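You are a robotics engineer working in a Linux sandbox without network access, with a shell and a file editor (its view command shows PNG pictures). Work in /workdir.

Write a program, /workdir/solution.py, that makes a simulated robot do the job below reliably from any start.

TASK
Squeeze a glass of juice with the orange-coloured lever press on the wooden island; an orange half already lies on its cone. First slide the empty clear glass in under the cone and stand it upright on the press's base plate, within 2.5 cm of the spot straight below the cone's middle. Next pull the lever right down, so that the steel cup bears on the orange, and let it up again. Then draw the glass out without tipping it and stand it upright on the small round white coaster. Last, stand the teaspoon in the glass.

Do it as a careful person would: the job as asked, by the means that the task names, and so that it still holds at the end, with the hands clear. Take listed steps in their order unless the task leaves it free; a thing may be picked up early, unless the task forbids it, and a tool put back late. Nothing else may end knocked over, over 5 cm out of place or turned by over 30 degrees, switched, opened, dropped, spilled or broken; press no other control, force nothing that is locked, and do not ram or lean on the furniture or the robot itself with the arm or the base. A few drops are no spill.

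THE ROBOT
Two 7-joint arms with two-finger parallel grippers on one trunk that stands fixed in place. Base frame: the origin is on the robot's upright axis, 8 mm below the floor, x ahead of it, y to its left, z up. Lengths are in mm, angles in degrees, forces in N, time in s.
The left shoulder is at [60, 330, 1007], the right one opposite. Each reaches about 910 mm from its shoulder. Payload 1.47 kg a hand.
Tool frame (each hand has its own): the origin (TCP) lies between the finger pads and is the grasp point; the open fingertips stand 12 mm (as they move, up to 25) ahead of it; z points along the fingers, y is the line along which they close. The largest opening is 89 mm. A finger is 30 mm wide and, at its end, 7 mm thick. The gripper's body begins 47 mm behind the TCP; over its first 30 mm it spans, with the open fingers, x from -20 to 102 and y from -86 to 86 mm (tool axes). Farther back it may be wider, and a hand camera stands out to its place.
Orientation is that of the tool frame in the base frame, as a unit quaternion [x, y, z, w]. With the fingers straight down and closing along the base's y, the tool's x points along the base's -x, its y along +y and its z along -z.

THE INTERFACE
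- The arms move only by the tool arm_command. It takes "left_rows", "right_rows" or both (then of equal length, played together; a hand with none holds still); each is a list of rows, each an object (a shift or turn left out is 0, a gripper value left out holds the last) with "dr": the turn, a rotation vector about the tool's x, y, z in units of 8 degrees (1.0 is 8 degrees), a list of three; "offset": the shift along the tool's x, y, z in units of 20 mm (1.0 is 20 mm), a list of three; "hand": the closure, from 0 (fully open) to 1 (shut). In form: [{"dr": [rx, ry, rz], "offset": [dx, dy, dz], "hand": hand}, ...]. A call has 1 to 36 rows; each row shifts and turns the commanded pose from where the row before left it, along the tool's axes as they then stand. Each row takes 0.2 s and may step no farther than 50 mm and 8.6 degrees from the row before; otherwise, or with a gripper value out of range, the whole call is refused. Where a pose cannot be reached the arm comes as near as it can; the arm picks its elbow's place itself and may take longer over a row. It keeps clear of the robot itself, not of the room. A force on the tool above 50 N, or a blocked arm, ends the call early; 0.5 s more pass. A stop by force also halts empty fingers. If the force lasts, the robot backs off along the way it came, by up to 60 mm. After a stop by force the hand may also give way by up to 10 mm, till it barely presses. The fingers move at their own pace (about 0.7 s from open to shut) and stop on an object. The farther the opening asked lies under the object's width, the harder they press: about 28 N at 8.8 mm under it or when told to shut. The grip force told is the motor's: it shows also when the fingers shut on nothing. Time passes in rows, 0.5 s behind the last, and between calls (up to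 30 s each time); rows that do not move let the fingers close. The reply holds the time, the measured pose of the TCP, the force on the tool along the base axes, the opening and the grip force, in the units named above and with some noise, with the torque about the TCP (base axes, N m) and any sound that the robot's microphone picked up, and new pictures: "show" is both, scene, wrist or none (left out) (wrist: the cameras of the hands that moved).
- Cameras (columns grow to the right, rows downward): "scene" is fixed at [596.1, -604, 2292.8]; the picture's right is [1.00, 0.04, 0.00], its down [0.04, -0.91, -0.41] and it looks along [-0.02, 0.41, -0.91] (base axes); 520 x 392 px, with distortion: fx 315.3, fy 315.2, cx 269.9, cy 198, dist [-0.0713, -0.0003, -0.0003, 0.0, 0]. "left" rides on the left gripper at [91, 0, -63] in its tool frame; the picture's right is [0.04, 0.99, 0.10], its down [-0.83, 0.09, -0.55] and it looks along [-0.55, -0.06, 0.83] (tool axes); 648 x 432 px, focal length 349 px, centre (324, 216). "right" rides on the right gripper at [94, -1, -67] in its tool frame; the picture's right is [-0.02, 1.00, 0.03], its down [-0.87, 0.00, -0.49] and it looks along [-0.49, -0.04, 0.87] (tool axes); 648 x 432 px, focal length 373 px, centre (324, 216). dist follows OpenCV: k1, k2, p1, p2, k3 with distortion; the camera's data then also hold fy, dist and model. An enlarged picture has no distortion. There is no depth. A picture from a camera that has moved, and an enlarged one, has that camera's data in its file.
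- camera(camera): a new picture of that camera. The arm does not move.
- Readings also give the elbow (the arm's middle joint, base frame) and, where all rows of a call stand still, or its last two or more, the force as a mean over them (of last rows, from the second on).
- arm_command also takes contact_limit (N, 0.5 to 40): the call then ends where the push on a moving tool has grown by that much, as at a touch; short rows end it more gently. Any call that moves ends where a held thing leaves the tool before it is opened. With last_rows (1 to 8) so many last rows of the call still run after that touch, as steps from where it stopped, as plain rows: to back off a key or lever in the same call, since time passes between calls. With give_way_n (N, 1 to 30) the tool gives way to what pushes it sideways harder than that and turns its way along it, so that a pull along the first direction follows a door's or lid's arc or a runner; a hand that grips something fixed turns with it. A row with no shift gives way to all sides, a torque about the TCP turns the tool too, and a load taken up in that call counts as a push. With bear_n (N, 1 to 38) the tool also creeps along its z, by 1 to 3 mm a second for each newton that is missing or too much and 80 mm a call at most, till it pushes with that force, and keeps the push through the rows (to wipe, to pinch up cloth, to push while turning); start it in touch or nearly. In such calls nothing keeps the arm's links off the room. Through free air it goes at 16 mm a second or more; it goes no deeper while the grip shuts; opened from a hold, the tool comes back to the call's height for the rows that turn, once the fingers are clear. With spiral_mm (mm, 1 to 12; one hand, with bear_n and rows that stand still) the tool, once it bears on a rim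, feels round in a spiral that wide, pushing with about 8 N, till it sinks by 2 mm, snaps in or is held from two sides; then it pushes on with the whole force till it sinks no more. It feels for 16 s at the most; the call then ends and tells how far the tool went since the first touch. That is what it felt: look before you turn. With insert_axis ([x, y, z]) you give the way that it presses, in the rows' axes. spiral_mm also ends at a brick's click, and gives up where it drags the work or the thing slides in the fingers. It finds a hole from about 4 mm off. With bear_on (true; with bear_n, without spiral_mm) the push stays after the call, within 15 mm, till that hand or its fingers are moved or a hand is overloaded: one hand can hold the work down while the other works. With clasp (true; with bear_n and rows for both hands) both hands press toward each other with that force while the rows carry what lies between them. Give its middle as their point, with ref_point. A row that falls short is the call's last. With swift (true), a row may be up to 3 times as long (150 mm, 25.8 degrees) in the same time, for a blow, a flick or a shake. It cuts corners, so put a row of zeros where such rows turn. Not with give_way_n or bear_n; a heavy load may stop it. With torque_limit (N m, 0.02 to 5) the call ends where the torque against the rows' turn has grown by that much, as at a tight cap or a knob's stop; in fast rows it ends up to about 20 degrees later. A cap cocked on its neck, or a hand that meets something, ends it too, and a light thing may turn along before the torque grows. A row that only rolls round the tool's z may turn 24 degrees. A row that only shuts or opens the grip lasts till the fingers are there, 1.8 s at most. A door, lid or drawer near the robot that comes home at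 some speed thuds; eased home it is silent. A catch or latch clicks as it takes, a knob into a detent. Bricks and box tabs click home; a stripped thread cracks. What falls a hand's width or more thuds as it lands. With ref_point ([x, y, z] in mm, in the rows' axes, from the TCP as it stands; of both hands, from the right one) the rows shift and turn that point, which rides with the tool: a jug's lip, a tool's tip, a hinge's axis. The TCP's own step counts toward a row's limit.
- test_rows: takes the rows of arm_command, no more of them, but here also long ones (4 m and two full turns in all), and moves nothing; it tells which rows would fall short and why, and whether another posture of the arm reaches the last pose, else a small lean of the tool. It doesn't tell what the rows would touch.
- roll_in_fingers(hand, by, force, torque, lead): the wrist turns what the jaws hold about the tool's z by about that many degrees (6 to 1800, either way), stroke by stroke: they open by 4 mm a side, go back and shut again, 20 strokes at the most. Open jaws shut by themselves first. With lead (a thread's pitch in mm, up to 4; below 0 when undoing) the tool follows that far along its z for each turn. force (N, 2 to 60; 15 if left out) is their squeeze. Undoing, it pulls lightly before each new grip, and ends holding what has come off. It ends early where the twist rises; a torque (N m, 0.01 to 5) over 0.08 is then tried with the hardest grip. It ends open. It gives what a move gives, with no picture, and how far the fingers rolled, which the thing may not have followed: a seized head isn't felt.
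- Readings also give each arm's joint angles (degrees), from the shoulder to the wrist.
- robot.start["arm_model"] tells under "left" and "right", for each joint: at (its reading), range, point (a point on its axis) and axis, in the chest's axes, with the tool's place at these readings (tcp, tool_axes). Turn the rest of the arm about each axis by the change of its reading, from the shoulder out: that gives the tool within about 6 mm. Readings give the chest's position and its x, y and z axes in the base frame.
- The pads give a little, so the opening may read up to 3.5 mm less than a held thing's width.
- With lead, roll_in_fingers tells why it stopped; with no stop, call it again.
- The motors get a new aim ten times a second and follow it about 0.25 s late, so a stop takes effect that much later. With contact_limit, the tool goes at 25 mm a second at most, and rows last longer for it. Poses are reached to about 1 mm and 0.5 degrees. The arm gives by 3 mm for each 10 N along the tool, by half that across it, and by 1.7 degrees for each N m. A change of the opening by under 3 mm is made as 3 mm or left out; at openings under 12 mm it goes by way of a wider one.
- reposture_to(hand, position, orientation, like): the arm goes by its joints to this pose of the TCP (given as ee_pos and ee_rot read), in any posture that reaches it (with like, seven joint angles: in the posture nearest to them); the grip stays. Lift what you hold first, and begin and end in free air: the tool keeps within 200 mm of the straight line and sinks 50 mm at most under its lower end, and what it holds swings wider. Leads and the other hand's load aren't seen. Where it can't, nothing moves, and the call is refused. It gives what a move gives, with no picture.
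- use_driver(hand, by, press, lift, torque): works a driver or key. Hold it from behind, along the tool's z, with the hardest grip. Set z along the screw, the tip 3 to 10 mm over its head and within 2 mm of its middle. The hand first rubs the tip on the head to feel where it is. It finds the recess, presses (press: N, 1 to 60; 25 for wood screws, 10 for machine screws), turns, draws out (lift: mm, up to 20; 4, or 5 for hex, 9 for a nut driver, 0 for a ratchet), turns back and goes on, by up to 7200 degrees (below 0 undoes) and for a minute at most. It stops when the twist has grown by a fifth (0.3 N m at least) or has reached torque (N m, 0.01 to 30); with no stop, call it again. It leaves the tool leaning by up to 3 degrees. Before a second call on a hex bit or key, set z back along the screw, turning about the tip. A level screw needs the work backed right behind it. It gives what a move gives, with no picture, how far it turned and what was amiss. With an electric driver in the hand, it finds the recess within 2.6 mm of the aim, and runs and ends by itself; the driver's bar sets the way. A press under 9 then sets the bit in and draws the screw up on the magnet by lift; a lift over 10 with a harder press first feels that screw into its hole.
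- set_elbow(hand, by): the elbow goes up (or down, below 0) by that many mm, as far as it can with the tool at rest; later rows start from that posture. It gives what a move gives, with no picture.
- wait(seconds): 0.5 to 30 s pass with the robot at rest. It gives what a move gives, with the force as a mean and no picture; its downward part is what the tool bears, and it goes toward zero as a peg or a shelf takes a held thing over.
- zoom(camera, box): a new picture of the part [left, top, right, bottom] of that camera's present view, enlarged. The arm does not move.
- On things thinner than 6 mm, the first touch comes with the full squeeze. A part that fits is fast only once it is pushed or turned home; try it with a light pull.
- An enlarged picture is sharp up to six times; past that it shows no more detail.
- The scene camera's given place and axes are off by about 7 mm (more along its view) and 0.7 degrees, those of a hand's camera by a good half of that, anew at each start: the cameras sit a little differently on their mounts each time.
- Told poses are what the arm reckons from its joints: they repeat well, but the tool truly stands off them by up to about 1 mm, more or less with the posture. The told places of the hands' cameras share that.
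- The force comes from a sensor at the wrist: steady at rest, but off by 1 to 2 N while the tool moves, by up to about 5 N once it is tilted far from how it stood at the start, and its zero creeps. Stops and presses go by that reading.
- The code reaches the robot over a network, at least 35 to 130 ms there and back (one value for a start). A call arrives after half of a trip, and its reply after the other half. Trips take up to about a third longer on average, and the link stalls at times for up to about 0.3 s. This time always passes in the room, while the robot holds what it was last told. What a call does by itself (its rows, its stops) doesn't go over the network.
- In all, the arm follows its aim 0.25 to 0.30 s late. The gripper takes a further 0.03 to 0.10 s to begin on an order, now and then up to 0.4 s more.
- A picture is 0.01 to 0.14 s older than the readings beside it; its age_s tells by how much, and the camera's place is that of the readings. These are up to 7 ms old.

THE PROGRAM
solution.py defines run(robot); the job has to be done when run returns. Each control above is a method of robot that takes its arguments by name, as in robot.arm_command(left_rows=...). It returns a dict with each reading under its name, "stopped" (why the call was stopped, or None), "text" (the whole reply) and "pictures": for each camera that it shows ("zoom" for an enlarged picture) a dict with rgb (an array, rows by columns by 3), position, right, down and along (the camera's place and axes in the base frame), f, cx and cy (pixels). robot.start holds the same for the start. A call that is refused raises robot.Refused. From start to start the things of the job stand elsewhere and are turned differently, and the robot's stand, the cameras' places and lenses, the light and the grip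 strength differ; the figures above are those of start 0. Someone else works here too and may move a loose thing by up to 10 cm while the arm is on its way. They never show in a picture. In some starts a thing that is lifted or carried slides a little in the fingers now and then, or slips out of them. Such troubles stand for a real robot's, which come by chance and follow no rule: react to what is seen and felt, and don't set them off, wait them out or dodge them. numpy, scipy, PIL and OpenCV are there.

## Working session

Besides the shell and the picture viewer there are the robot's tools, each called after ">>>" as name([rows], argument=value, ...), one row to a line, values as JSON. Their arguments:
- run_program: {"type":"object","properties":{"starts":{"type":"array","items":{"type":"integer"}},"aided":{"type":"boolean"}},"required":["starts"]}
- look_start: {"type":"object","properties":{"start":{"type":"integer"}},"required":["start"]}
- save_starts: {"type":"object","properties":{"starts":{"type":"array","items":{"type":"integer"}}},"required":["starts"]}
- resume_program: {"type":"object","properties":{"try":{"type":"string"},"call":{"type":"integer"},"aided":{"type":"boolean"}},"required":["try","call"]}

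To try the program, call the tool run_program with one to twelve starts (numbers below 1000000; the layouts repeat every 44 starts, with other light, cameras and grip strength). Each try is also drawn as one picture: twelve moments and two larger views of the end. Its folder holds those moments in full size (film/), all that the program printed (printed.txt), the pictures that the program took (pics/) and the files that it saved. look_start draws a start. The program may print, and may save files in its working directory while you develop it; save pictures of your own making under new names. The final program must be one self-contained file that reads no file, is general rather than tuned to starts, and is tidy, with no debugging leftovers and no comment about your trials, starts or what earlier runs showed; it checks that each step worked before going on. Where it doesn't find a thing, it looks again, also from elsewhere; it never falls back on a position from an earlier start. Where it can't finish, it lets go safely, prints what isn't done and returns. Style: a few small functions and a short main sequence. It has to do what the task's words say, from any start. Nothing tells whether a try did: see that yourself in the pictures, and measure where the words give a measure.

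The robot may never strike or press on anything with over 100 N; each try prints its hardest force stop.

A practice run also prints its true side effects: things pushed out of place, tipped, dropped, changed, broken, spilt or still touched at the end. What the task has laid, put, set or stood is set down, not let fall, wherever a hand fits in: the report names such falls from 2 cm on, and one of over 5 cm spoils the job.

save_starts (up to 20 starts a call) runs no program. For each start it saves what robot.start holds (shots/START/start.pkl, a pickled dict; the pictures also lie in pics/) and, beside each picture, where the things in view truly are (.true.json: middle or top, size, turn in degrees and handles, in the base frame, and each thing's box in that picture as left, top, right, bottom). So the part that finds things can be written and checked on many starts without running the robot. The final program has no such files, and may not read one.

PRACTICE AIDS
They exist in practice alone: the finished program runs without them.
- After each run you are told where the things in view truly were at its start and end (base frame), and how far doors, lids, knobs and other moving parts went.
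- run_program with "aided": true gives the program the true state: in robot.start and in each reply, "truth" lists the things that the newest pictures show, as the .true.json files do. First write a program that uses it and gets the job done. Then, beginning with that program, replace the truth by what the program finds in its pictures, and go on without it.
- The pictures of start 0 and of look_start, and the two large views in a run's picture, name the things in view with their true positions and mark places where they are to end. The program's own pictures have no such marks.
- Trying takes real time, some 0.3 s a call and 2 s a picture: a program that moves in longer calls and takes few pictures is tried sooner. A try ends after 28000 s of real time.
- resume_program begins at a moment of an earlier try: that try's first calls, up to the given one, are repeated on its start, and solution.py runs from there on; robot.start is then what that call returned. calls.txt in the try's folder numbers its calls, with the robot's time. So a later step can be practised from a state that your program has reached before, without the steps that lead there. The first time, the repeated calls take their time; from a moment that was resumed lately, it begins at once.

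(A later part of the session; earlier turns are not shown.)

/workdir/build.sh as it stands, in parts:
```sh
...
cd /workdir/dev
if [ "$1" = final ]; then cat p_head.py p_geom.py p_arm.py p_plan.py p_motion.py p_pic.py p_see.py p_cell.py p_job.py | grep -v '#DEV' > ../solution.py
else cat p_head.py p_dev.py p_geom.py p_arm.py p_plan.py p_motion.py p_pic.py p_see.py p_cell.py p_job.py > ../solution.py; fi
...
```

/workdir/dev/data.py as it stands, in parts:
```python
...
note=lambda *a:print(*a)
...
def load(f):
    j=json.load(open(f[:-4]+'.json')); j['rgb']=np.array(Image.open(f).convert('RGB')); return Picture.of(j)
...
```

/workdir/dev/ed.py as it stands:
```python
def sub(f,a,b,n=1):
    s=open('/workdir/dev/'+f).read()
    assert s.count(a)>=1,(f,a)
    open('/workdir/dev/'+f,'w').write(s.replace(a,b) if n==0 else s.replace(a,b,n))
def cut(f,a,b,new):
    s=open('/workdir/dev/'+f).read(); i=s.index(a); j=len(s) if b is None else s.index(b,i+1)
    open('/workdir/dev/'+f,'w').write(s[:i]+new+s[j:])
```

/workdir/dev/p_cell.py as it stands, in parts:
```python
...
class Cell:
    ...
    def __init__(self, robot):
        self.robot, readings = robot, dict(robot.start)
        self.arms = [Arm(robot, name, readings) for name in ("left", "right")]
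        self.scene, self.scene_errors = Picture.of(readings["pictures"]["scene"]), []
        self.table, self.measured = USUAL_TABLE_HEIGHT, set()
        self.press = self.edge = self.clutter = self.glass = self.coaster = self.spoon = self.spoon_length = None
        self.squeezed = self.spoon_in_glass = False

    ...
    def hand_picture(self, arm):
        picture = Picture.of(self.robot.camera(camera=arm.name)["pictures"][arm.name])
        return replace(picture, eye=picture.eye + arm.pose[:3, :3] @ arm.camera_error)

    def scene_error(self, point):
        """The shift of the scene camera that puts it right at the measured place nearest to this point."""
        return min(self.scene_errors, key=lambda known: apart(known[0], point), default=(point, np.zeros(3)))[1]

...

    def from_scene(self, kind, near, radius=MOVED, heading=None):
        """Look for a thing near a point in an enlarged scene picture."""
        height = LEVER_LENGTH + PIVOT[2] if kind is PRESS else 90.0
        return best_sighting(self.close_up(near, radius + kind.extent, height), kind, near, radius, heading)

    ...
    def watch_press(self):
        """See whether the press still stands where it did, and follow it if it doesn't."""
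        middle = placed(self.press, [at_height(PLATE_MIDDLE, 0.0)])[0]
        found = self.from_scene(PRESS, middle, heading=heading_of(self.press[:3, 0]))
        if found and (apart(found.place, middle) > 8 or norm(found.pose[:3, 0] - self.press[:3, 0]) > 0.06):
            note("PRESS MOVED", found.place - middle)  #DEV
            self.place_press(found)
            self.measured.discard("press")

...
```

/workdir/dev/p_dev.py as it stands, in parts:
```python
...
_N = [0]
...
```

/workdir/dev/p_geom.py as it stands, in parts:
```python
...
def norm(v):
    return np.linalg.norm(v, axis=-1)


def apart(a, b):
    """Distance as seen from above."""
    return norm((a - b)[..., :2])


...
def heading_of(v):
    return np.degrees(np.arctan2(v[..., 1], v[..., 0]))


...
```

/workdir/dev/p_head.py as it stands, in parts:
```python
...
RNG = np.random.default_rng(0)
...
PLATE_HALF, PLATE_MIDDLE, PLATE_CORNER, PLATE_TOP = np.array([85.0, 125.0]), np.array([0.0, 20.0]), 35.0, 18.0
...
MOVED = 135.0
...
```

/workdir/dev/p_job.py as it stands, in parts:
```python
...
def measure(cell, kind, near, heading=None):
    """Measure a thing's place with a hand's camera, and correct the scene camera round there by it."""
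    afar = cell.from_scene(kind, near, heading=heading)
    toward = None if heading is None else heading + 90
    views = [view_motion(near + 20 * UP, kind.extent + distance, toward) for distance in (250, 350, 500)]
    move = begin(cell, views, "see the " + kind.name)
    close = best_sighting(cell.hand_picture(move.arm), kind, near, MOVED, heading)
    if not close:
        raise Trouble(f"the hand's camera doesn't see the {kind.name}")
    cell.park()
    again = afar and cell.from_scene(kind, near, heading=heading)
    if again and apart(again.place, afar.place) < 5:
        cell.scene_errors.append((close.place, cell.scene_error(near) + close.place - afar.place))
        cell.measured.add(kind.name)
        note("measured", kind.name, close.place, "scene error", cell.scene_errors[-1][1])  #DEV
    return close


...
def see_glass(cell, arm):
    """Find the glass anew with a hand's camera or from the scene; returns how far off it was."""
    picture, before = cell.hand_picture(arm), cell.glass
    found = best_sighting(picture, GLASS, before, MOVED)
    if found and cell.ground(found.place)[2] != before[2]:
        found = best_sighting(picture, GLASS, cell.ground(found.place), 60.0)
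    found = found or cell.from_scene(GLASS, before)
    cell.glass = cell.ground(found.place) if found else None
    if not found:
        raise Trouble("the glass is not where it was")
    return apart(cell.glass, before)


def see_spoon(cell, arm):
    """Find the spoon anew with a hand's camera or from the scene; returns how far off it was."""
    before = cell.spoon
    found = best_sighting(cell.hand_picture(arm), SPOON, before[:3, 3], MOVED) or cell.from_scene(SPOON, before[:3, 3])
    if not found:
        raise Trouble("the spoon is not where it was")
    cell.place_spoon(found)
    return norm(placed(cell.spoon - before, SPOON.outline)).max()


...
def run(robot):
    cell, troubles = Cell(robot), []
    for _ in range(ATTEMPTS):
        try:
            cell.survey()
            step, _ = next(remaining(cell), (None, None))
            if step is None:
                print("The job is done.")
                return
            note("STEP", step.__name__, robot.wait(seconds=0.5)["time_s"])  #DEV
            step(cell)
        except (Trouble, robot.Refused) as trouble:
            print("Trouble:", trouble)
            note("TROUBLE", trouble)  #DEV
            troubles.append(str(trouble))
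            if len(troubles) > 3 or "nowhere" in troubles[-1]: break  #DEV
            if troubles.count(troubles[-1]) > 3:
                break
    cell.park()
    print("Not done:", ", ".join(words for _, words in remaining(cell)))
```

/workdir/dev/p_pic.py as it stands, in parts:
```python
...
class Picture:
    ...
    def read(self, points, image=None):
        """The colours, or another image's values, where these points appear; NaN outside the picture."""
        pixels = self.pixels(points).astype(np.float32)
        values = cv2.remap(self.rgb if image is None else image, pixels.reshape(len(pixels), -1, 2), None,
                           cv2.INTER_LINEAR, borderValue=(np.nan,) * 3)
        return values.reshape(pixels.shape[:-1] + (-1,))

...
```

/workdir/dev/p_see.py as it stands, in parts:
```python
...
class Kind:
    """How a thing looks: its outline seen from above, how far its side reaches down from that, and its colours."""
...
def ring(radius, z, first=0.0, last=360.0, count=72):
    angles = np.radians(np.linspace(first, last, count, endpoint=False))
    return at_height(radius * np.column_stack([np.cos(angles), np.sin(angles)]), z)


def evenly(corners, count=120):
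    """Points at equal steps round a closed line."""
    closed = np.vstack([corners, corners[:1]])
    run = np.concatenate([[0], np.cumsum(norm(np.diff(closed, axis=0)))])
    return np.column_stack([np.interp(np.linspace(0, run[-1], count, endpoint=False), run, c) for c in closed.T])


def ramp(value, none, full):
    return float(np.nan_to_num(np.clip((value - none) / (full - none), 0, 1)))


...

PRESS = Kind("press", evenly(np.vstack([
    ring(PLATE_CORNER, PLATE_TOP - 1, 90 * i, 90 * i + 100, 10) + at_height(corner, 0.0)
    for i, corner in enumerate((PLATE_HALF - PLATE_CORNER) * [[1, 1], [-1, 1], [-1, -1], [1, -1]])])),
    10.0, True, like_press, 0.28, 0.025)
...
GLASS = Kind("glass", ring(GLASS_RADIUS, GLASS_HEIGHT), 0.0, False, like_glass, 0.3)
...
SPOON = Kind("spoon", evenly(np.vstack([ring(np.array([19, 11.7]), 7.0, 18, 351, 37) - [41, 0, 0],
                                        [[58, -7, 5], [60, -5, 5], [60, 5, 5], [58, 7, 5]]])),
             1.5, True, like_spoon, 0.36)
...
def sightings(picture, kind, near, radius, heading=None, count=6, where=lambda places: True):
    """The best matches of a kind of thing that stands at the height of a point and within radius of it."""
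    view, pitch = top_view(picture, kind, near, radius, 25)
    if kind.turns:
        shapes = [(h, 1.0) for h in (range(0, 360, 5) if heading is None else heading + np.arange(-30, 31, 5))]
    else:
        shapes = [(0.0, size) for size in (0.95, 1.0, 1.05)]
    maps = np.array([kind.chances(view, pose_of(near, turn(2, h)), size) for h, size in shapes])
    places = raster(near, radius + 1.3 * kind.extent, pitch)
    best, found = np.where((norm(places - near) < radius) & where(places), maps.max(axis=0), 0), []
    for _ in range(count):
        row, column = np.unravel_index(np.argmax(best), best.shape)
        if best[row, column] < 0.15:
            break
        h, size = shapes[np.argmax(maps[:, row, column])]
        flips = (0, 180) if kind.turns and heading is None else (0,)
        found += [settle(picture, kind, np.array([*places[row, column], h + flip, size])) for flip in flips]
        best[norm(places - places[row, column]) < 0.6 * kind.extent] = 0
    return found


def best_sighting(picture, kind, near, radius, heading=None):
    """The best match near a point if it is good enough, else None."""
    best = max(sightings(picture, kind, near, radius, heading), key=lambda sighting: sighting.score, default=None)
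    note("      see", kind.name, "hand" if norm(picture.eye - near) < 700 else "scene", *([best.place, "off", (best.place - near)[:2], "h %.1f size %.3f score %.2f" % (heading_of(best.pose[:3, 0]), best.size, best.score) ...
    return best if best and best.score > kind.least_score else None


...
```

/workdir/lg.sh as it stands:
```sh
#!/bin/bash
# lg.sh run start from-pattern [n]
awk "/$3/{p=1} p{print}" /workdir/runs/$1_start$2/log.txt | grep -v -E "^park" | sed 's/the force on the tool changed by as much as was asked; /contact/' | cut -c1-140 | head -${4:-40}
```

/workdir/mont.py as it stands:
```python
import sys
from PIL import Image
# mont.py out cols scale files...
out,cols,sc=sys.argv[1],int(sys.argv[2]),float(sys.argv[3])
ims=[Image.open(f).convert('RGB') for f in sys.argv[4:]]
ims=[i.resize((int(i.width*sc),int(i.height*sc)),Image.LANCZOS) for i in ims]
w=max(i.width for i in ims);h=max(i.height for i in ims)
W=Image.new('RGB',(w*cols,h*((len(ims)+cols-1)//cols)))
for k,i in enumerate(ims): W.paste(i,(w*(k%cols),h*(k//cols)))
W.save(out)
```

View /tmp/a.png

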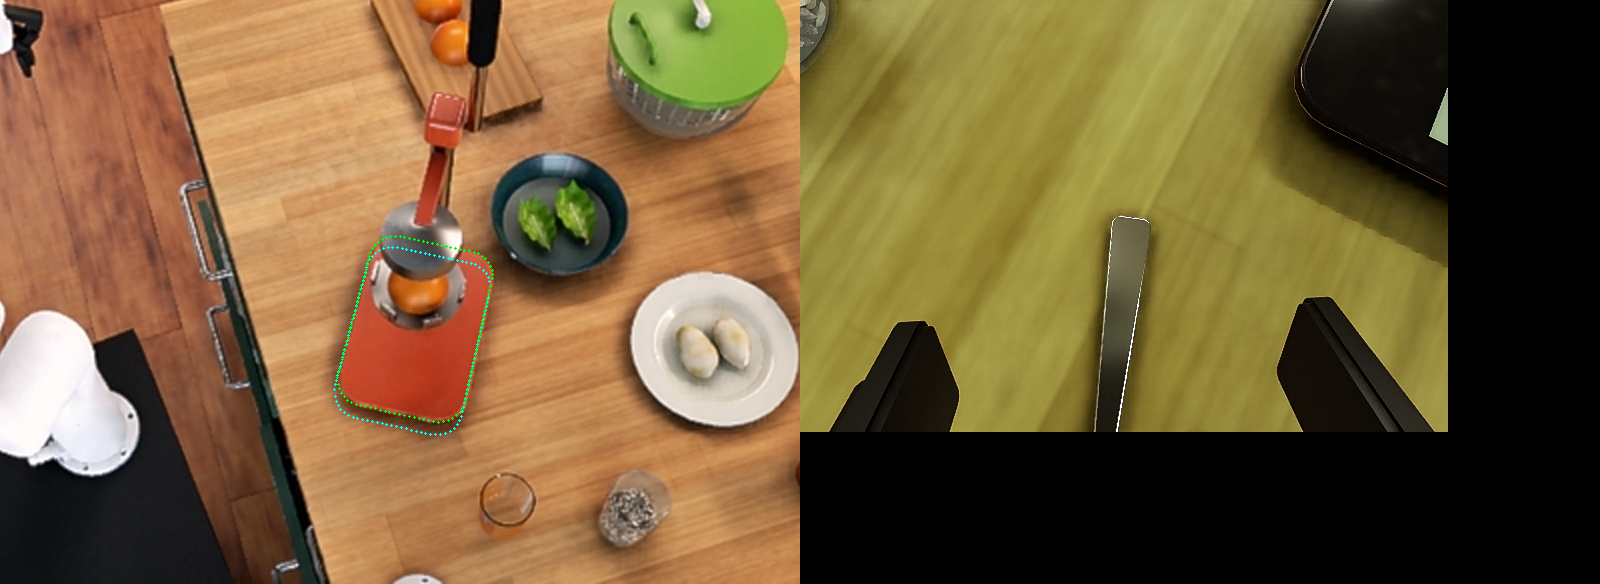

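```bash
cd /workdir && export OMP_NUM_THREADS=1 && python3 - <<'E'
exec(open('dev/ed.py').read())
sub('p_see.py','''        best[norm(places - places[row, column]) < 0.6 * kind.extent] = 0''','''        best[norm(places - places[row, column]) < (0.6 * kind.extent if heading is None else 9)] = 0''')
cut('p_see.py','def best_sighting(','    note("      see"','''def best_sighting(picture, kind, near, radius, heading=None, trust=1.0):
    """The best match near a point if it is good enough, else None. One right at the point counts trust times."""
    def merit(sighting):
        return sighting.score * (1 + (trust - 1) * ramp(apart(sighting.place, near), 10, 4))

    best = max(sightings(picture, kind, near, radius, heading), key=merit, default=None)
''')
sub('p_see.py','return best if best and best.score > kind.least_score else None','return best if best and merit(best) > kind.least_score else None')
sub('p_see.py','PRESS = Kind("press", evenly(np.vstack([\n    ring(PLATE_CORNER, PLATE_TOP - 1,','PRESS = Kind("press", evenly(np.vstack([\n    ring(PLATE_CORNER - 1.5, PLATE_TOP - 1,')
sub('p_cell.py','def from_scene(self, kind, near, radius=MOVED, heading=None):','def from_scene(self, kind, near, radius=MOVED, heading=None, trust=1.0):')
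sub('p_cell.py','kind, near, radius, heading)','kind, near, radius, heading, trust)')
sub('p_cell.py','heading=heading_of(self.press[:3, 0]))','heading=heading_of(self.press[:3, 0]), trust=1.5)')
sub('p_cell.py','["scene"]), []','["scene"]), {}')
sub('p_cell.py','''        return min(self.scene_errors, key=lambda known: apart(known[0], point), default=(point, np.zeros(3)))[1]''','''        known = self.scene_errors.values()
        return min(known, key=lambda pair: apart(pair[0], point))[1] if known else np.zeros(3)''')
sub('p_job.py','cell.scene_errors.append((close.place, cell.scene_error(near) + close.place - afar.place))','cell.scene_errors[kind.name] = close.place, cell.scene_error(near) + close.place - afar.place')
sub('p_job.py','cell.scene_errors[-1][1]','cell.scene_errors[kind.name][1]')
sub('p_job.py','again = afar and cell.from_scene(kind, near, heading=heading)','again = afar and cell.from_scene(kind, afar.place, heading=heading, trust=1.5)')
sub('p_job.py','''    found = best_sighting(cell.hand_picture(arm), SPOON, before[:3, 3], MOVED) or cell.from_scene(SPOON, before[:3, 3])
''','''    found = (best_sighting(cell.hand_picture(arm), SPOON, before[:3, 3], MOVED, trust=3.0)
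             or cell.from_scene(SPOON, before[:3, 3]))
''')
sub('p_job.py','best_sighting(picture, GLASS, before, MOVED)','best_sighting(picture, GLASS, before, MOVED, trust=1.5)')
sub('p_job.py','''            note("STEP", step.__name__''','''            if _N[0] > 15: break  #DEV
            note("STEP", step.__name__''')
E
python3 - <<'E'
exec(open('/workdir/dev/data.py').read())
for f in ('051','057','059','064'):
    p=load(f'runs/014_start8/pics/{f}_zoom.png'); t=time.time()
    best_sighting(p,PRESS,np.array([480+RNG.normal()*10,190,895.1]),135,-37.); print(time.time()-t)
E
./build.sh
```

```text
      see press scene [500.8 214.3 895.1] off [19.5 24.3] h -37.4 size 0.983 score 0.51
0.19612860679626465
      see press scene [500.9 214.1 895.1] off [27.2 24.1] h -37.7 size 0.983 score 0.51
0.1969923973083496
      see press scene [501.1 214.3 895.1] off [21.8 24.3] h -37.8 size 0.983 score 0.54
0.2001054286956787
      see press scene [501.2 213.5 895.1] off [21.2 23.5] h -38.0 size 0.983 score 0.52
0.20288920402526855
1381 ../solution.py
```

>>> run_program(starts=[8,9,10,11,12,13])

```text
start 8: the program ran to its end; ended at 306 s after 222 calls; force stops 0; side effects: none; picture: runs/015_start8/film.png
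truly, at the start (base frame, mm): juice glass middle [502.0, -46.0, 937.0], turned -67.0 degrees; citrus press cup stand top [501.0, 214.0, 912.0], turned 143.0 degrees; citrus press lever middle [579.0, 264.0, 1408.0], turned to -0.0 degrees (shut 0.0, open 85.0); coaster middle [358.0, -113.0, 897.0], turned 60.0 degrees; teaspoon middle [409.0, -425.0, 897.0], turned -75.0 degrees; juice glass top [502.0, -46.0, 903.0], turned -67.0 degrees; citrus press cup middle [505.0, 218.0, 1187.0], slid to 0.0 (shut 0.0, open 78.0); orange half middle [501.0, 214.0, 1084.0], turned 73.0 degrees; citrus press middle [513.0, 230.0, 1082.0], turned -37.0 degrees
truly, at the end (base frame, mm): juice glass middle [358.0, -113.0, 943.0], turned -42.0 degrees; citrus press cup stand top [501.0, 214.0, 912.0], turned 143.0 degrees; citrus press lever middle [579.0, 264.0, 1408.0], turned to -0.0 degrees (shut 0.0, open 85.0); coaster middle [358.0, -113.0, 897.0], turned 60.0 degrees; teaspoon middle [357.0, -113.0, 968.0], turned 62.0 degrees; juice glass top [358.0, -113.0, 909.0], turned -42.0 degrees
truly, parts that move: citrus press lever turns from 0 (shut) to 85 (open) degrees: -0 at the start, -0 to 85 on the way, -0 at the end; citrus press cup slides from 0 (shut) to 78 (open) mm: 0 at the start, 0 to 77 on the way, 0 at the end; kitchen scale tare button slides from 0 (shut) to 2 (open) mm: -0 at the start, -0 to -0 on the way, -0 at the end; utensil drawer slides from 0 (shut) to 360 (open) mm: 0 at the start, 0 to 0 on the way, 0 at the end; spice drawer slides from 0 (shut) to 360 (open) mm: 0 at the start, 0 to 0 on the way, 0 at the end; cutlery drawer slides from 0 (shut) to 360 (open) mm: 36.7 at the start, 36.7 to 36.7 on the way, 36.7 at the end
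The job is done.

start 9: the program ran to its end; ended at 388 s after 247 calls; force stops 0; side effects: none; picture: runs/015_start9/film.png
truly, at the start (base frame, mm): juice glass middle [671.0, -138.0, 947.0], turned -137.0 degrees; citrus press cup stand top [519.0, 103.0, 920.0], turned 169.0 degrees; citrus press lever middle [567.0, 182.0, 1416.0], turned to -0.0 degrees (shut 0.0, open 85.0); coaster middle [577.0, -473.0, 905.0], turned 119.0 degrees; teaspoon middle [349.0, -521.0, 905.0], turned -47.0 degrees; juice glass top [671.0, -138.0, 911.0], turned -137.0 degrees; citrus press cup middle [520.0, 109.0, 1195.0], slid to 0.0 (shut 0.0, open 78.0); orange half middle [519.0, 103.0, 1092.0], turned 99.0 degrees; citrus press middle [523.0, 123.0, 1089.0], turned -11.0 degrees
truly, at the end (base frame, mm): juice glass middle [575.0, -474.0, 953.0], turned 142.0 degrees; citrus press cup stand top [519.0, 103.0, 920.0], turned 169.0 degrees; citrus press lever middle [567.0, 182.0, 1416.0], turned to -0.0 degrees (shut 0.0, open 85.0); coaster middle [577.0, -473.0, 905.0], turned 119.0 degrees; teaspoon middle [587.0, -469.0, 972.0], turned -154.0 degrees; juice glass top [575.0, -474.0, 917.0], turned 142.0 degrees
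truly, parts that move: citrus press lever turns from 0 (shut) to 85 (open) degrees: -0 at the start, -0 to 85 on the way, -0 at the end; citrus press cup slides from 0 (shut) to 78 (open) mm: 0 at the start, 0 to 77 on the way, 0 at the end; spice drawer slides from 0 (shut) to 360 (open) mm: 0 at the start, 0 to 0 on the way, 0 at the end; baking drawer slides from 0 (shut) to 360 (open) mm: 0 at the start, 0 to 0 on the way, 0 at the end; cutlery drawer slides from 0 (shut) to 360 (open) mm: 0 at the start, 0 to 0 on the way, 0 at the end; kitchen scale tare button slides from 0 (shut) to 2 (open) mm: -0 at the start, -0 to -0 on the way, -0 at the end; utensil drawer slides from 0 (shut) to 360 (open) mm: 0 at the start, 0 to 0 on the way, 0 at the end
Trouble: the spoon didn't reach the glass's floor
The job is done.

start 10: the program ran to its end; ended at 303 s after 205 calls; force stops 0; side effects: none; picture: runs/015_start10/film.png
truly, at the start (base frame, mm): juice glass middle [395.0, -53.0, 953.0], turned -81.0 degrees; citrus press cup stand top [619.0, 286.0, 927.0], turned 140.0 degrees; citrus press lever middle [699.0, 331.0, 1423.0], turned to -0.0 degrees (shut 0.0, open 85.0); coaster middle [505.0, -196.0, 912.0], turned -3.0 degrees; teaspoon middle [534.0, -313.0, 912.0], turned 151.0 degrees; juice glass top [395.0, -53.0, 918.0], turned -81.0 degrees; citrus press cup middle [623.0, 291.0, 1202.0], slid to 0.0 (shut 0.0, open 78.0); orange half middle [619.0, 286.0, 1099.0], turned 70.0 degrees; citrus press middle [632.0, 301.0, 1097.0], turned -40.0 degrees
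truly, at the end (base frame, mm): juice glass middle [507.0, -197.0, 959.0], turned -129.0 degrees; citrus press cup stand top [619.0, 286.0, 927.0], turned 140.0 degrees; citrus press lever middle [699.0, 331.0, 1423.0], turned to -0.0 degrees (shut 0.0, open 85.0); coaster middle [505.0, -196.0, 912.0], turned -3.0 degrees; teaspoon middle [506.0, -209.0, 977.0], turned 91.0 degrees; juice glass top [507.0, -197.0, 924.0], turned -129.0 degrees
truly, parts that move: citrus press lever turns from 0 (shut) to 85 (open) degrees: -0 at the start, -0 to 85 on the way, -0 at the end; citrus press cup slides from 0 (shut) to 78 (open) mm: 0 at the start, 0 to 77 on the way, 0 at the end; utensil drawer slides from 0 (shut) to 360 (open) mm: 0 at the start, 0 to 0 on the way, 0 at the end; wrap drawer slides from 0 (shut) to 360 (open) mm: 0 at the start, 0 to 0 on the way, 0 at the end; cutlery drawer slides from 0 (shut) to 360 (open) mm: 0 at the start, 0 to 0 on the way, 0 at the end; kitchen scale tare button slides from 0 (shut) to 2 (open) mm: -0 at the start, -0 to -0 on the way, -0 at the end; spice drawer slides from 0 (shut) to 360 (open) mm: 0 at the start, 0 to 0 on the way, 0 at the end; mixer whisk turns from 0 (shut) to 180 (open) degrees: -0 at the start, -0 to -0 on the way, -0 at the end
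The job is done.

start 11: the program ran to its end; ended at 402 s after 260 calls; force stops 0; side effects: none; picture: runs/015_start11/film.png
truly, at the start (base frame, mm): juice glass middle [618.0, -117.0, 942.0], turned -93.0 degrees; citrus press cup stand top [715.0, 293.0, 917.0], turned 143.0 degrees; citrus press lever middle [793.0, 343.0, 1413.0], turned to -0.0 degrees (shut 0.0, open 85.0); coaster middle [835.0, -227.0, 902.0], turned 42.0 degrees; teaspoon middle [633.0, -255.0, 902.0], turned -115.0 degrees; juice glass top [618.0, -117.0, 908.0], turned -93.0 degrees; citrus press cup middle [719.0, 298.0, 1192.0], slid to 0.0 (shut 0.0, open 78.0); orange half middle [715.0, 293.0, 1089.0], turned 73.0 degrees
truly, at the end (base frame, mm): juice glass middle [839.0, -226.0, 948.0], turned -104.0 degrees; citrus press lever middle [793.0, 343.0, 1413.0], turned to -0.0 degrees (shut 0.0, open 85.0); coaster middle [835.0, -227.0, 902.0], turned 42.0 degrees; teaspoon middle [847.0, -218.0, 966.0], turned -136.0 degrees; juice glass top [839.0, -226.0, 914.0], turned -104.0 degrees
truly, parts that move: citrus press lever turns from 0 (shut) to 85 (open) degrees: -0 at the start, -0 to 85 on the way, -0 at the end; citrus press cup slides from 0 (shut) to 78 (open) mm: 0 at the start, 0 to 77 on the way, 0 at the end; utensil drawer slides from 0 (shut) to 360 (open) mm: 0 at the start, 0 to 0 on the way, 0 at the end; spice drawer slides from 0 (shut) to 360 (open) mm: 0 at the start, 0 to 0 on the way, 0 at the end; cutlery drawer slides from 0 (shut) to 360 (open) mm: 0 at the start, 0 to 0 on the way, 0 at the end; kitchen scale tare button slides from 0 (shut) to 2 (open) mm: -0 at the start, -0 to -0 on the way, -0 at the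 end
Trouble: the right arm stopped: stopped in row 8 (right hand): the held thing left the tool; the commanded pose is now the measured one
The job is done.

start 12: the program ran to its end; ended at 131 s after 76 calls; force stops 0; side effects: none; picture: runs/015_start12/film.png
truly, at the start (base frame, mm): juice glass middle [331.0, -538.0, 935.0], turned 180.0 degrees; citrus press cup stand top [733.0, -268.0, 910.0], turned 133.0 degrees; citrus press lever middle [818.0, -232.0, 1406.0], turned to -0.0 degrees (shut 0.0, open 85.0); coaster middle [506.0, -713.0, 895.0], turned 162.0 degrees; teaspoon middle [205.0, -676.0, 895.0], turned 92.0 degrees; juice glass top [331.0, -538.0, 901.0], turned 180.0 degrees; citrus press cup middle [737.0, -264.0, 1185.0], slid to 0.0 (shut 0.0, open 78.0); orange half middle [733.0, -268.0, 1082.0], turned 63.0 degrees
truly, at the end (base frame, mm): juice glass middle [253.0, -551.0, 935.0], turned -176.0 degrees; citrus press cup stand top [733.0, -268.0, 910.0], turned 133.0 degrees; citrus press lever middle [818.0, -232.0, 1406.0], turned to -0.0 degrees (shut 0.0, open 85.0); coaster middle [506.0, -713.0, 895.0], turned 162.0 degrees; teaspoon middle [205.0, -676.0, 895.0], turned 92.0 degrees; juice glass top [253.0, -551.0, 901.0], turned -176.0 degrees
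truly, parts that move: citrus press lever turns from 0 (shut) to 85 (open) degrees: -0 at the start, -0 to -0 on the way, -0 at the end; citrus press cup slides from 0 (shut) to 78 (open) mm: 0 at the start, 0 to 0 on the way, 0 at the end; spice drawer slides from 0 (shut) to 360 (open) mm: 0 at the start, 0 to 0 on the way, 0 at the end; kitchen scale tare button slides from 0 (shut) to 2 (open) mm: -0 at the start, -0 to -0 on the way, -0 at the end; utensil drawer slides from 0 (shut) to 360 (open) mm: 31.7 at the start, 31.7 to 31.7 on the way, 31.7 at the end
Trouble: the glass is nowhere to be seen
Not done: measuring the press's place, standing the glass under the cone, squeezing the orange, measuring the coaster's place, standing the glass on the coaster, standing the spoon in the glass

start 13: the program ran to its end; ended at 322 s after 211 calls; force stops 0; side effects: none; picture: runs/015_start13/film.png
truly, at the start (base frame, mm): juice glass middle [408.0, -194.0, 951.0], turned 87.0 degrees; citrus press cup stand top [585.0, 303.0, 927.0], turned 137.0 degrees; citrus press lever middle [668.0, 344.0, 1423.0], turned to -0.0 degrees (shut 0.0, open 85.0); coaster middle [502.0, -84.0, 912.0], turned -180.0 degrees; teaspoon middle [545.0, -206.0, 912.0], turned 44.0 degrees; juice glass top [408.0, -194.0, 918.0], turned 87.0 degrees; citrus press cup middle [590.0, 307.0, 1202.0], slid to 0.0 (shut 0.0, open 78.0); orange half middle [585.0, 303.0, 1099.0], turned 67.0 degrees; citrus press middle [599.0, 317.0, 1097.0], turned -43.0 degrees
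truly, at the end (base frame, mm): juice glass middle [505.0, -82.0, 957.0], turned 17.0 degrees; citrus press cup stand top [585.0, 303.0, 927.0], turned 137.0 degrees; citrus press lever middle [668.0, 344.0, 1423.0], turned to -0.0 degrees (shut 0.0, open 85.0); coaster middle [502.0, -84.0, 912.0], turned -180.0 degrees; teaspoon middle [509.0, -93.0, 975.0], turned 107.0 degrees; juice glass top [505.0, -82.0, 923.0], turned 17.0 degrees
truly, parts that move: citrus press lever turns from 0 (shut) to 85 (open) degrees: -0 at the start, -0 to 85 on the way, -0 at the end; citrus press cup slides from 0 (shut) to 78 (open) mm: 0 at the start, 0 to 77 on the way, 0 at the end; utensil drawer slides from 0 (shut) to 360 (open) mm: 0 at the start, 0 to 0 on the way, 0 at the end; wrap drawer slides from 0 (shut) to 360 (open) mm: 0 at the start, 0 to 0 on the way, 0 at the end; cutlery drawer slides from 0 (shut) to 360 (open) mm: 40.2 at the start, 40.2 to 40.2 on the way, 40.2 at the end; kitchen scale tare button slides from 0 (shut) to 2 (open) mm: -0 at the start, -0 to -0 on the way, -0 at the end; spice drawer slides from 0 (shut) to 360 (open) mm: 40.7 at the start, 40.7 to 40.7 on the way, 40.7 at the end
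The job is done.
```

```bash
cd /workdir; ./lg.sh 015 9 "STEP put_spoon" 36 | grep -v -E "see (press|coaster)"; echo; grep -B9 -A8 TROUBLE runs/015_start11/log.txt | cut -c1-130; echo; ./lg.sh 015 12 "see" 60 | grep -E "glass|STEP|near"
```

```text
STEP put_spoon_in_glass 290.5
plan spoon_motion right 2.3 400 [-0.03, 0.87, 0.65, 0.06, -0.15, -0.85]
      see spoon hand [ 350.4 -520.6  902.8] off [1.6 0.9] h 133.0 size 1.067 score 0.74
   near [ 315.1 -483.6  960.6] w 88.8 F [ 0.4 -0.2  0. ]
      see spoon hand [ 350.1 -521.3  902.8] off [-0.3 -0.7] h 133.0 size 1.070 score 0.74
      > 302.0 ['stopped in row 6 (right hand): contact']
   touch 0.2 [0.6 0.  0.2]
   grip 13.9 28.2 [ 0.8 -0.2  0. ]
   raised [ 314.2 -483.7 1076.2] w 13.9 F [ 0.7 -0.2 -0.4]
   via [ 439.9 -542.8 1139. ] w 13.9 F [ 0.5  0.1 -0.1]
      see glass scene [ 573.6 -477.6  908.3] off [ 2.1 -0.9] h 0.0 size 1.041 score 0.53
   over [ 566.3 -477.5 1139.5] w 13.9 F [ 0.6 -0.3  0.1]
   in False -2.4 [ 1.2 -0.4  2.3] 13.9
      > 333.4 ['stopped in row 8 (right hand): contact']
TROUBLE the spoon didn't reach the glass's floor
      see glass scene [ 573.8 -475.9  908.3] off [2.3 0.8] h 0.0 size 1.074 score 0.54
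      see spoon scene [ 349.5 -521.6  902.8] off [-0.6 -0.3] h 133.0 size 1.052 score 0.73
STEP put_spoon_in_glass 344.3
plan spoon_motion right 2.3 400 [0.5, 0.48, 0.53, 0.12, -0.58, 0.09]
      see spoon hand [ 352.2 -521.2  902.8] off [2.7 0.4] h 133.4 size 1.073 score 0.74
   near [ 317.4 -484.7  962.4] w 88.8 F [ 0.9 -0.2  0.2]
      see spoon hand [ 350.7 -521.4  902.8] off [-1.4 -0.2] h 133.4 size 1.070 score 0.72
      > 355.3 ['stopped in row 7 (right hand): contact']
   touch 0.0 [0.4 0.2 0.8]
   grip 13.9 27.6 [ 0.5 -0.2  0. ]
   raised [ 316.7 -484.7 1076.3] w 13.9 F [ 0.8 -0.1  0. ]
   via [ 421.1 -482.1 1138. ] w 13.9 F [ 0.7  0.  -0.1]
      see glass scene [ 573.9 -475.8  908.3] off [0.  0.1] h 0.0 size 1.072 score 0.56
   over [ 567.1 -478.1 1138. ] w 13.9 F [ 1.3 -0.2 -0.6]
      > 374.5 ['stopped in row 28 (right hand): contact']
   in True -3.2 [1.  0.3 1. ] 13.9
   back [ 493.8 -506.2 1072.8] w 30.0 F [0.6 0.  0.3]
   clear [ 465.5 -517.4 1124.3] w 30.0 F [1.  0.  0.6]
      see glass hand [ 575.7 -475.1  908.3] off [1.8 0.8] h 0.0 size 1.051 score 0.50

STEP put_spoon_in_glass 322.1
plan spoon_motion right 2.0 400 [0.0, 0.77, 0.41, 0.3, -0.43, 0.81]
      see spoon hand [ 631.8 -256.7  899.5] off [0.1 1.6] h 64.9 size 1.013 score 0.89
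   near [ 650.8 -213.4  959.1] w 88.8 F [-0.3  0.3 -0.1]
      see spoon hand [ 631.6 -256.6  899.5] off [-0.2  0.1] h 64.7 size 1.015 score 0.75
      > 335.2 ['stopped in row 7 (right hand): the force on the tool changed by as much as was asked; ']
   touch 0.4 [-0.3  0.4  0.3]
   grip 13.1 26.8 [-0.5  0.4  0.1]
      > 339.6 ['stopped in row 8 (right hand): the held thing left the tool; the commanded pose is now the measured one']
TROUBLE the right arm stopped: stopped in row 8 (right hand): the held thing left the tool; the commanded pose is now the measured
park right 0.9 [ 5. -2. -1. -1. -2.  2.  3.]
      see press scene [727.8 310.1 899.5] off [-0.4 -0.2] h -36.6 size 1.001 score 0.70
      see glass scene [ 838.1 -229.8  905. ] off [-0.1 -0.1] h 0.0 size 0.991 score 0.65
      see coaster scene [ 833.4 -229.4  899.5] off [-0.1 -0. ] h 0.0 size 0.986 score 0.58
      see spoon scene [ 632.4 -254.3  899.5] off [0.8 2.3] h 64.9 size 0.991 score 0.65
STEP put_spoon_in_glass 352.6
plan spoon_motion right 2.1 400 [0.34, 0.8, 0.29, 0.24, 0.03, 0.86]
      see spoon hand [ 632.5 -252.5  899.5] off [0.1 1.7] h 64.3 size 1.011 score 0.95

      see glass scene [ 313.1 -532.4  900. ] off [-0.6 -1.4] h 0.0 size 0.992 score 0.72
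      see glass scene [ 560.7 -551.   900. ] off [ 2.3 -0.4] h 0.0 size 0.910 score 0.09
STEP touch_table 110.8
   near [ 347.4 -622.   958.7] w 36.0 F [-0.1 -0.2  0.3]
      see glass scene [ 239.3 -540.3  892.8] off [-73.8  -7.9] h 0.0 size 0.914 score 0.23
      see glass scene [ 563.8 -551.2  892.8] off [ 2.  -0.6] h 0.0 size 0.912 score 0.08
      see glass scene [ 238.4 -542.4  892.8] off [-0.4 -0.4] h 0.0 size 0.956 score 0.24
TROUBLE the glass is nowhere to be seen
```

View /workdir/runs/015_start8/film.png

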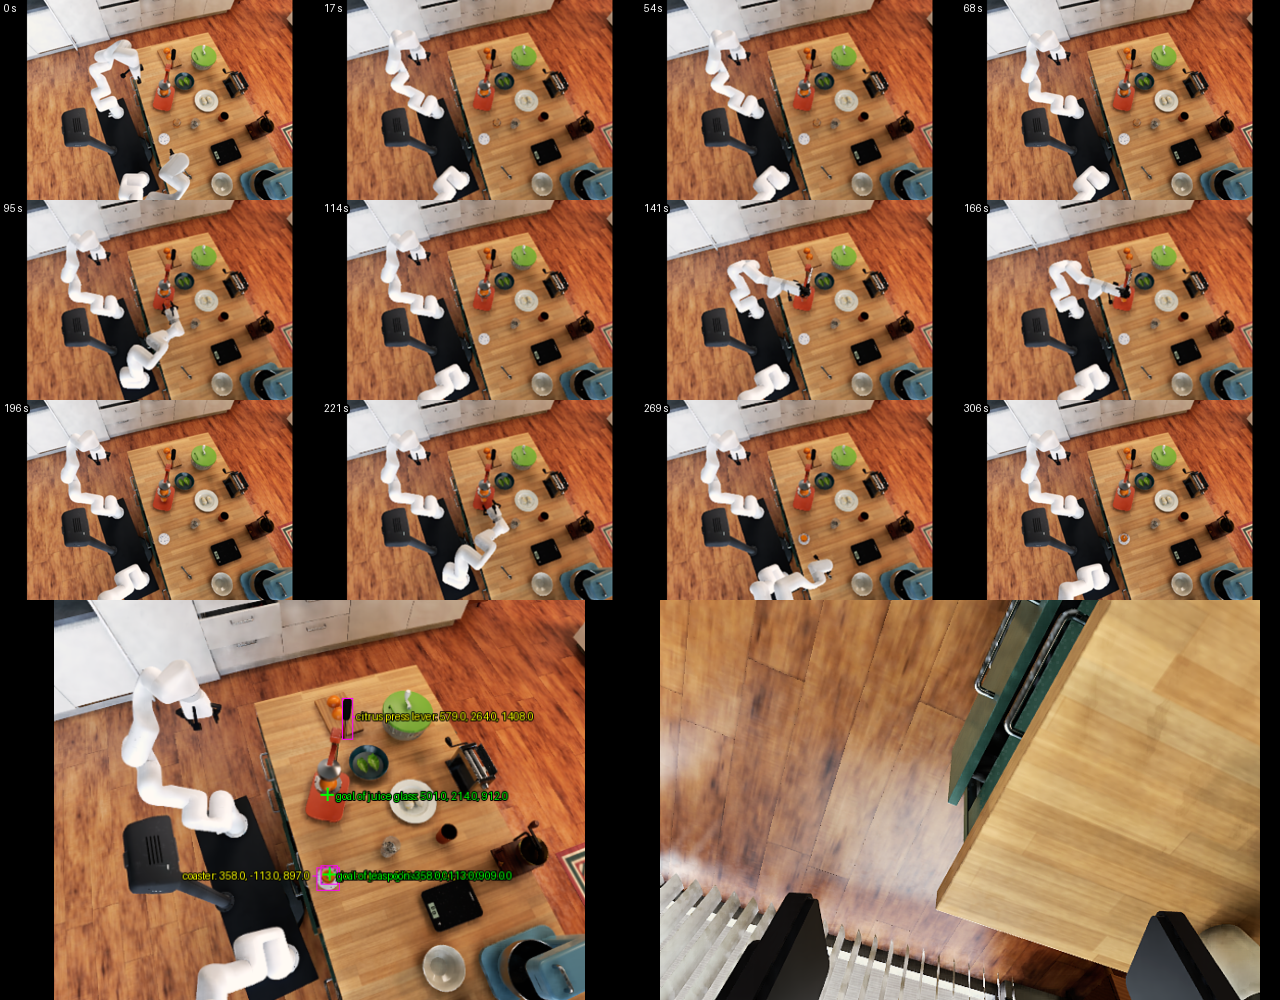

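```bash
cd /workdir && head -32 runs/015_start12/log.txt | cut -c1-130; cat runs/015_start12/calls.txt | awk '{printf "%s:%s:%s ", $1,$2,substr($4,1,3)}'; ls runs/015_start12/pics/*.png | sed -n '38,46p'
```

```text
      see press scene [ 725.3 -244.8  900. ] off [-1.9 -1.6] h -46.3 size 0.976 score 0.56
      see press scene [1306.6  181.7  900. ] off [-15.   11.1] h 45.3 size 1.010 score 0.32
      see press scene [1337.9  150.6  900. ] off [-49.4  44.4] h 45.4 size 1.010 score 0.32
park left 0.3 [-31. -15.  -7.  -4.  11.  18. -25.]
park right 0.3 [ 36. -16.  -1.  -4. -15.  15.  25.]
      see press scene [ 725.4 -244.5  900. ] off [0.1 0.3] h -46.4 size 0.977 score 0.54
      see glass scene [ 313.1 -532.4  900. ] off [-0.6 -1.4] h 0.0 size 0.992 score 0.72
      see glass scene [ 560.7 -551.   900. ] off [ 2.3 -0.4] h 0.0 size 0.910 score 0.09
      see coaster scene [ 486.5 -704.4  900. ] off [-0.2 -0. ] h 0.0 size 0.997 score 0.85
      see spoon scene [ 868.7 -245.7  900. ] off [1.1 0.1] h -155.3 size 1.052 score 0.24
      see spoon scene [ 779.2 -264.9  900. ] off [ 1.2 -2.6] h 168.3 size 0.912 score 0.16
      see spoon scene [ 445.8 -685.9  900. ] off [-32.5 -39.8] h 53.3 size 0.941 score 0.06
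plan view_motion right 0.6 400 [0.39, -0.13, -0.09, 0.04, 0.46, -0.44]
      see spoon hand [ 682.6 -187.5  900. ] off [77.1 63.6] h 40.1 size 0.911 score 0.20
park right 0.6 [ 26. -11.  -3.  -2. -10.  10.  17.]
plan view_motion right 0.7 400 [0.44, 0.13, 0.14, 0.19, -0.72, 0.14]
      see spoon hand [ 902.5 -314.1  900. ] off [124.4 103.7] h -135.5 size 0.980 score 0.04
park right 0.7 [ 26. -11.  -3.  -2. -10.  10.  18.]
plan view_motion left 0.8 400 [-0.31, 0.03, 0.0, -0.7, -0.83, 0.47]
      see spoon hand [ 843.4 -199.3  900. ] off [  71.1 -120.8] h -60.9 size 1.033 score 0.06
park left 0.8 [-27. -13.  -5.  -4.  10.  15. -21.]
plan view_motion right 0.8 400 [0.34, -0.03, -0.51, -0.15, -0.62, -0.17]
      see spoon hand [ 926.5 -279.5  900. ] off [-18.3 -34.4] h 43.0 size 1.000 score 0.08
park right 0.8 [ 31. -14.  -2.  -3. -13.  12.  22.]
plan view_motion right 0.5 400 [0.68, 0.14, 0.99, -0.96, -0.54, 0.13]
      see spoon hand [ 514.4 -613.4  900. ] off [  75.6 -189.6] h 71.8 size 0.977 score 0.21
park right 0.4 [ 30. -13.  -2.  -3. -12.  12.  20.]
plan view_motion right 0.6 400 [0.43, 0.01, -0.09, -0.79, -0.52, -0.85]
      see spoon hand [ 781.7 -594.4  900. ] off [170.3  -4. ] h 73.5 size 0.921 score 0.04
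park right 0.6 [21. -9. -3. -2. -8.  8. 14.]
plan view_motion left 0.9 400 [-0.25, 0.04, 0.53, 0.23, 0.59, 0.06]
      see spoon hand [918.4 277.5 900. ] off [-20.6 183.3] h 47.6 size 0.914 score 0.18
1:2.1:zoo 2:2.3:zoo 3:2.5:zoo 4:6.9:arm 5:11.1:arm 6:11.2:cam 7:11.2:zoo 8:12.4:zoo 9:12.4:zoo 10:12.5:zoo 11:12.6:zoo 12:12.6:zoo 13:12.7:zoo 14:12.7:zoo 15:12.8:zoo 16:12.8:zoo 17:12.9:zoo 18:12.9:zoo 19:13.0:zoo 20:15.1:zoo 21:15.1:zoo 22:16.9:zoo 23:25.9:zoo 24:26.5:zoo 25:27.0:zoo 26:32.0:arm 27:32.0:cam 28:37.3:arm 29:41.7:arm 30:41.7:cam 31:47.0:arm 32:52.0:arm 33:52.1:cam 34:58.6:arm 35:63.4:arm 36:63.4:cam 37:69.5:arm 38:73.5:arm 39:73.6:cam 40:78.5:arm 41:83.2:arm 42:83.2:cam 43:88.9:arm 44:94.0:arm 45:94.0:cam 46:100.2:arm 47:104.3:arm 48:104.4:cam 49:109.5:arm 50:110.8:wai 51:110.9:cam 52:111.0:cam 53:113.9:arm 54:115.3:arm 55:116.3:arm 56:121.8:arm 57:123.2:arm 58:124.6:arm 59:127.5:arm 60:127.5:cam 61:127.5:zoo 62:128.6:zoo 63:128.8:zoo 64:128.8:zoo 65:128.9:zoo 66:129.0:zoo 67:129.0:zoo 68:129.1:zoo 69:129.1:zoo 70:129.2:zoo 71:129.2:zoo 72:129.3:zoo 73:129.3:zoo 74:129.4:zoo 75:131.3:zoo 76:131.4:zoo runs/015_start12/pics/077_zoom.png
runs/015_start12/pics/078_zoom.png
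runs/015_start12/pics/079_zoom.png
runs/015_start12/pics/080_zoom.png
runs/015_start12/pics/081_zoom.png
runs/015_start12/pics/082_zoom.png
runs/015_start12/pics/083_zoom.png
runs/015_start12/pics/084_zoom.png
runs/015_start12/pics/085_zoom.png
```

```bash
cd /workdir && P=runs/015_start12/pics; ls $P/*.png | sed -n '35,38p;52,56p'; python3 mont.py /tmp/a.png 3 1 $P/074_scene.png $P/076_zoom.png runs/015_start12/map1.png; sed -n '33,40p' runs/015_start12/log.txt | cut -c1-130
```

```text
runs/015_start12/pics/065_left.png
runs/015_start12/pics/066_right.png
runs/015_start12/pics/076_scene.png
runs/015_start12/pics/077_zoom.png
runs/015_start12/pics/091_zoom.png
runs/015_start12/pics/092_zoom.png
park left 0.9 [-23. -11.  -4.  -3.   9.  12. -18.]
plan view_motion right 0.4 400 [0.74, -0.05, -0.19, 0.04, -0.24, -0.51]
      see spoon hand [ 201.4 -673.2  900. ] off [-70.7 -76.8] h -89.7 size 0.957 score 0.81
park right 0.4 [16. -6. -2. -1. -6.  5. 10.]
STEP touch_table 110.8
camera left [0.5 0.5 6.5] 0.51
camera right [  3.4   1.9 -10.4] 0.48
plan touch_motion right 0.9 400 [0.39, -0.44, 0.81, 0.63, 0.86, -0.83]Traceback (most recent call last):
  File "/workdir/mont.py", line 5, in <module>
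    ims=[Image.open(f).convert('RGB') for f in sys.argv[4:]]
         ~~~~~~~~~~^^^
    fp = builtins.open(filename, "rb")
FileNotFoundError: [Errno 2] No such file or directory: 'runs/015_start12/pics/074_scene.png'
```

View /tmp/a.png

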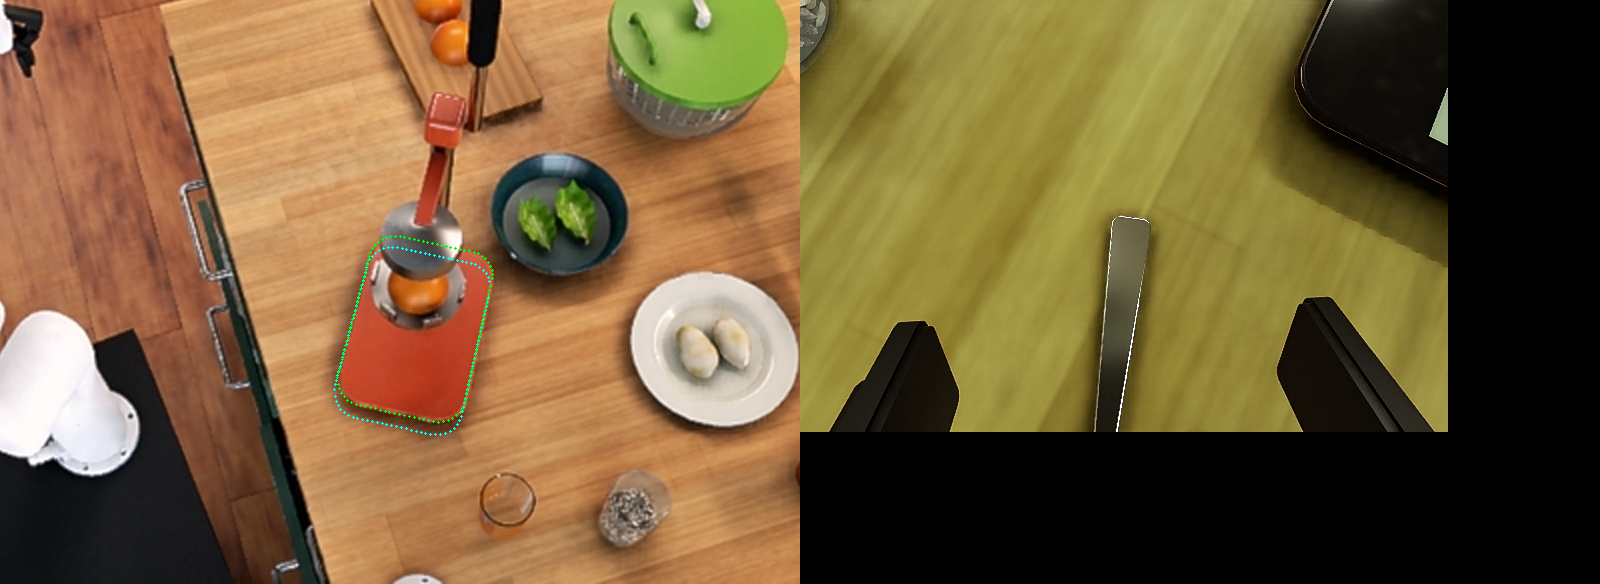

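```bash
cd /workdir && P=runs/015_start12/pics; python3 mont.py /tmp/a.png 3 1 $P/076_scene.png $P/078_zoom.png runs/015_start12/map1.png
```

```text
(no output)
```

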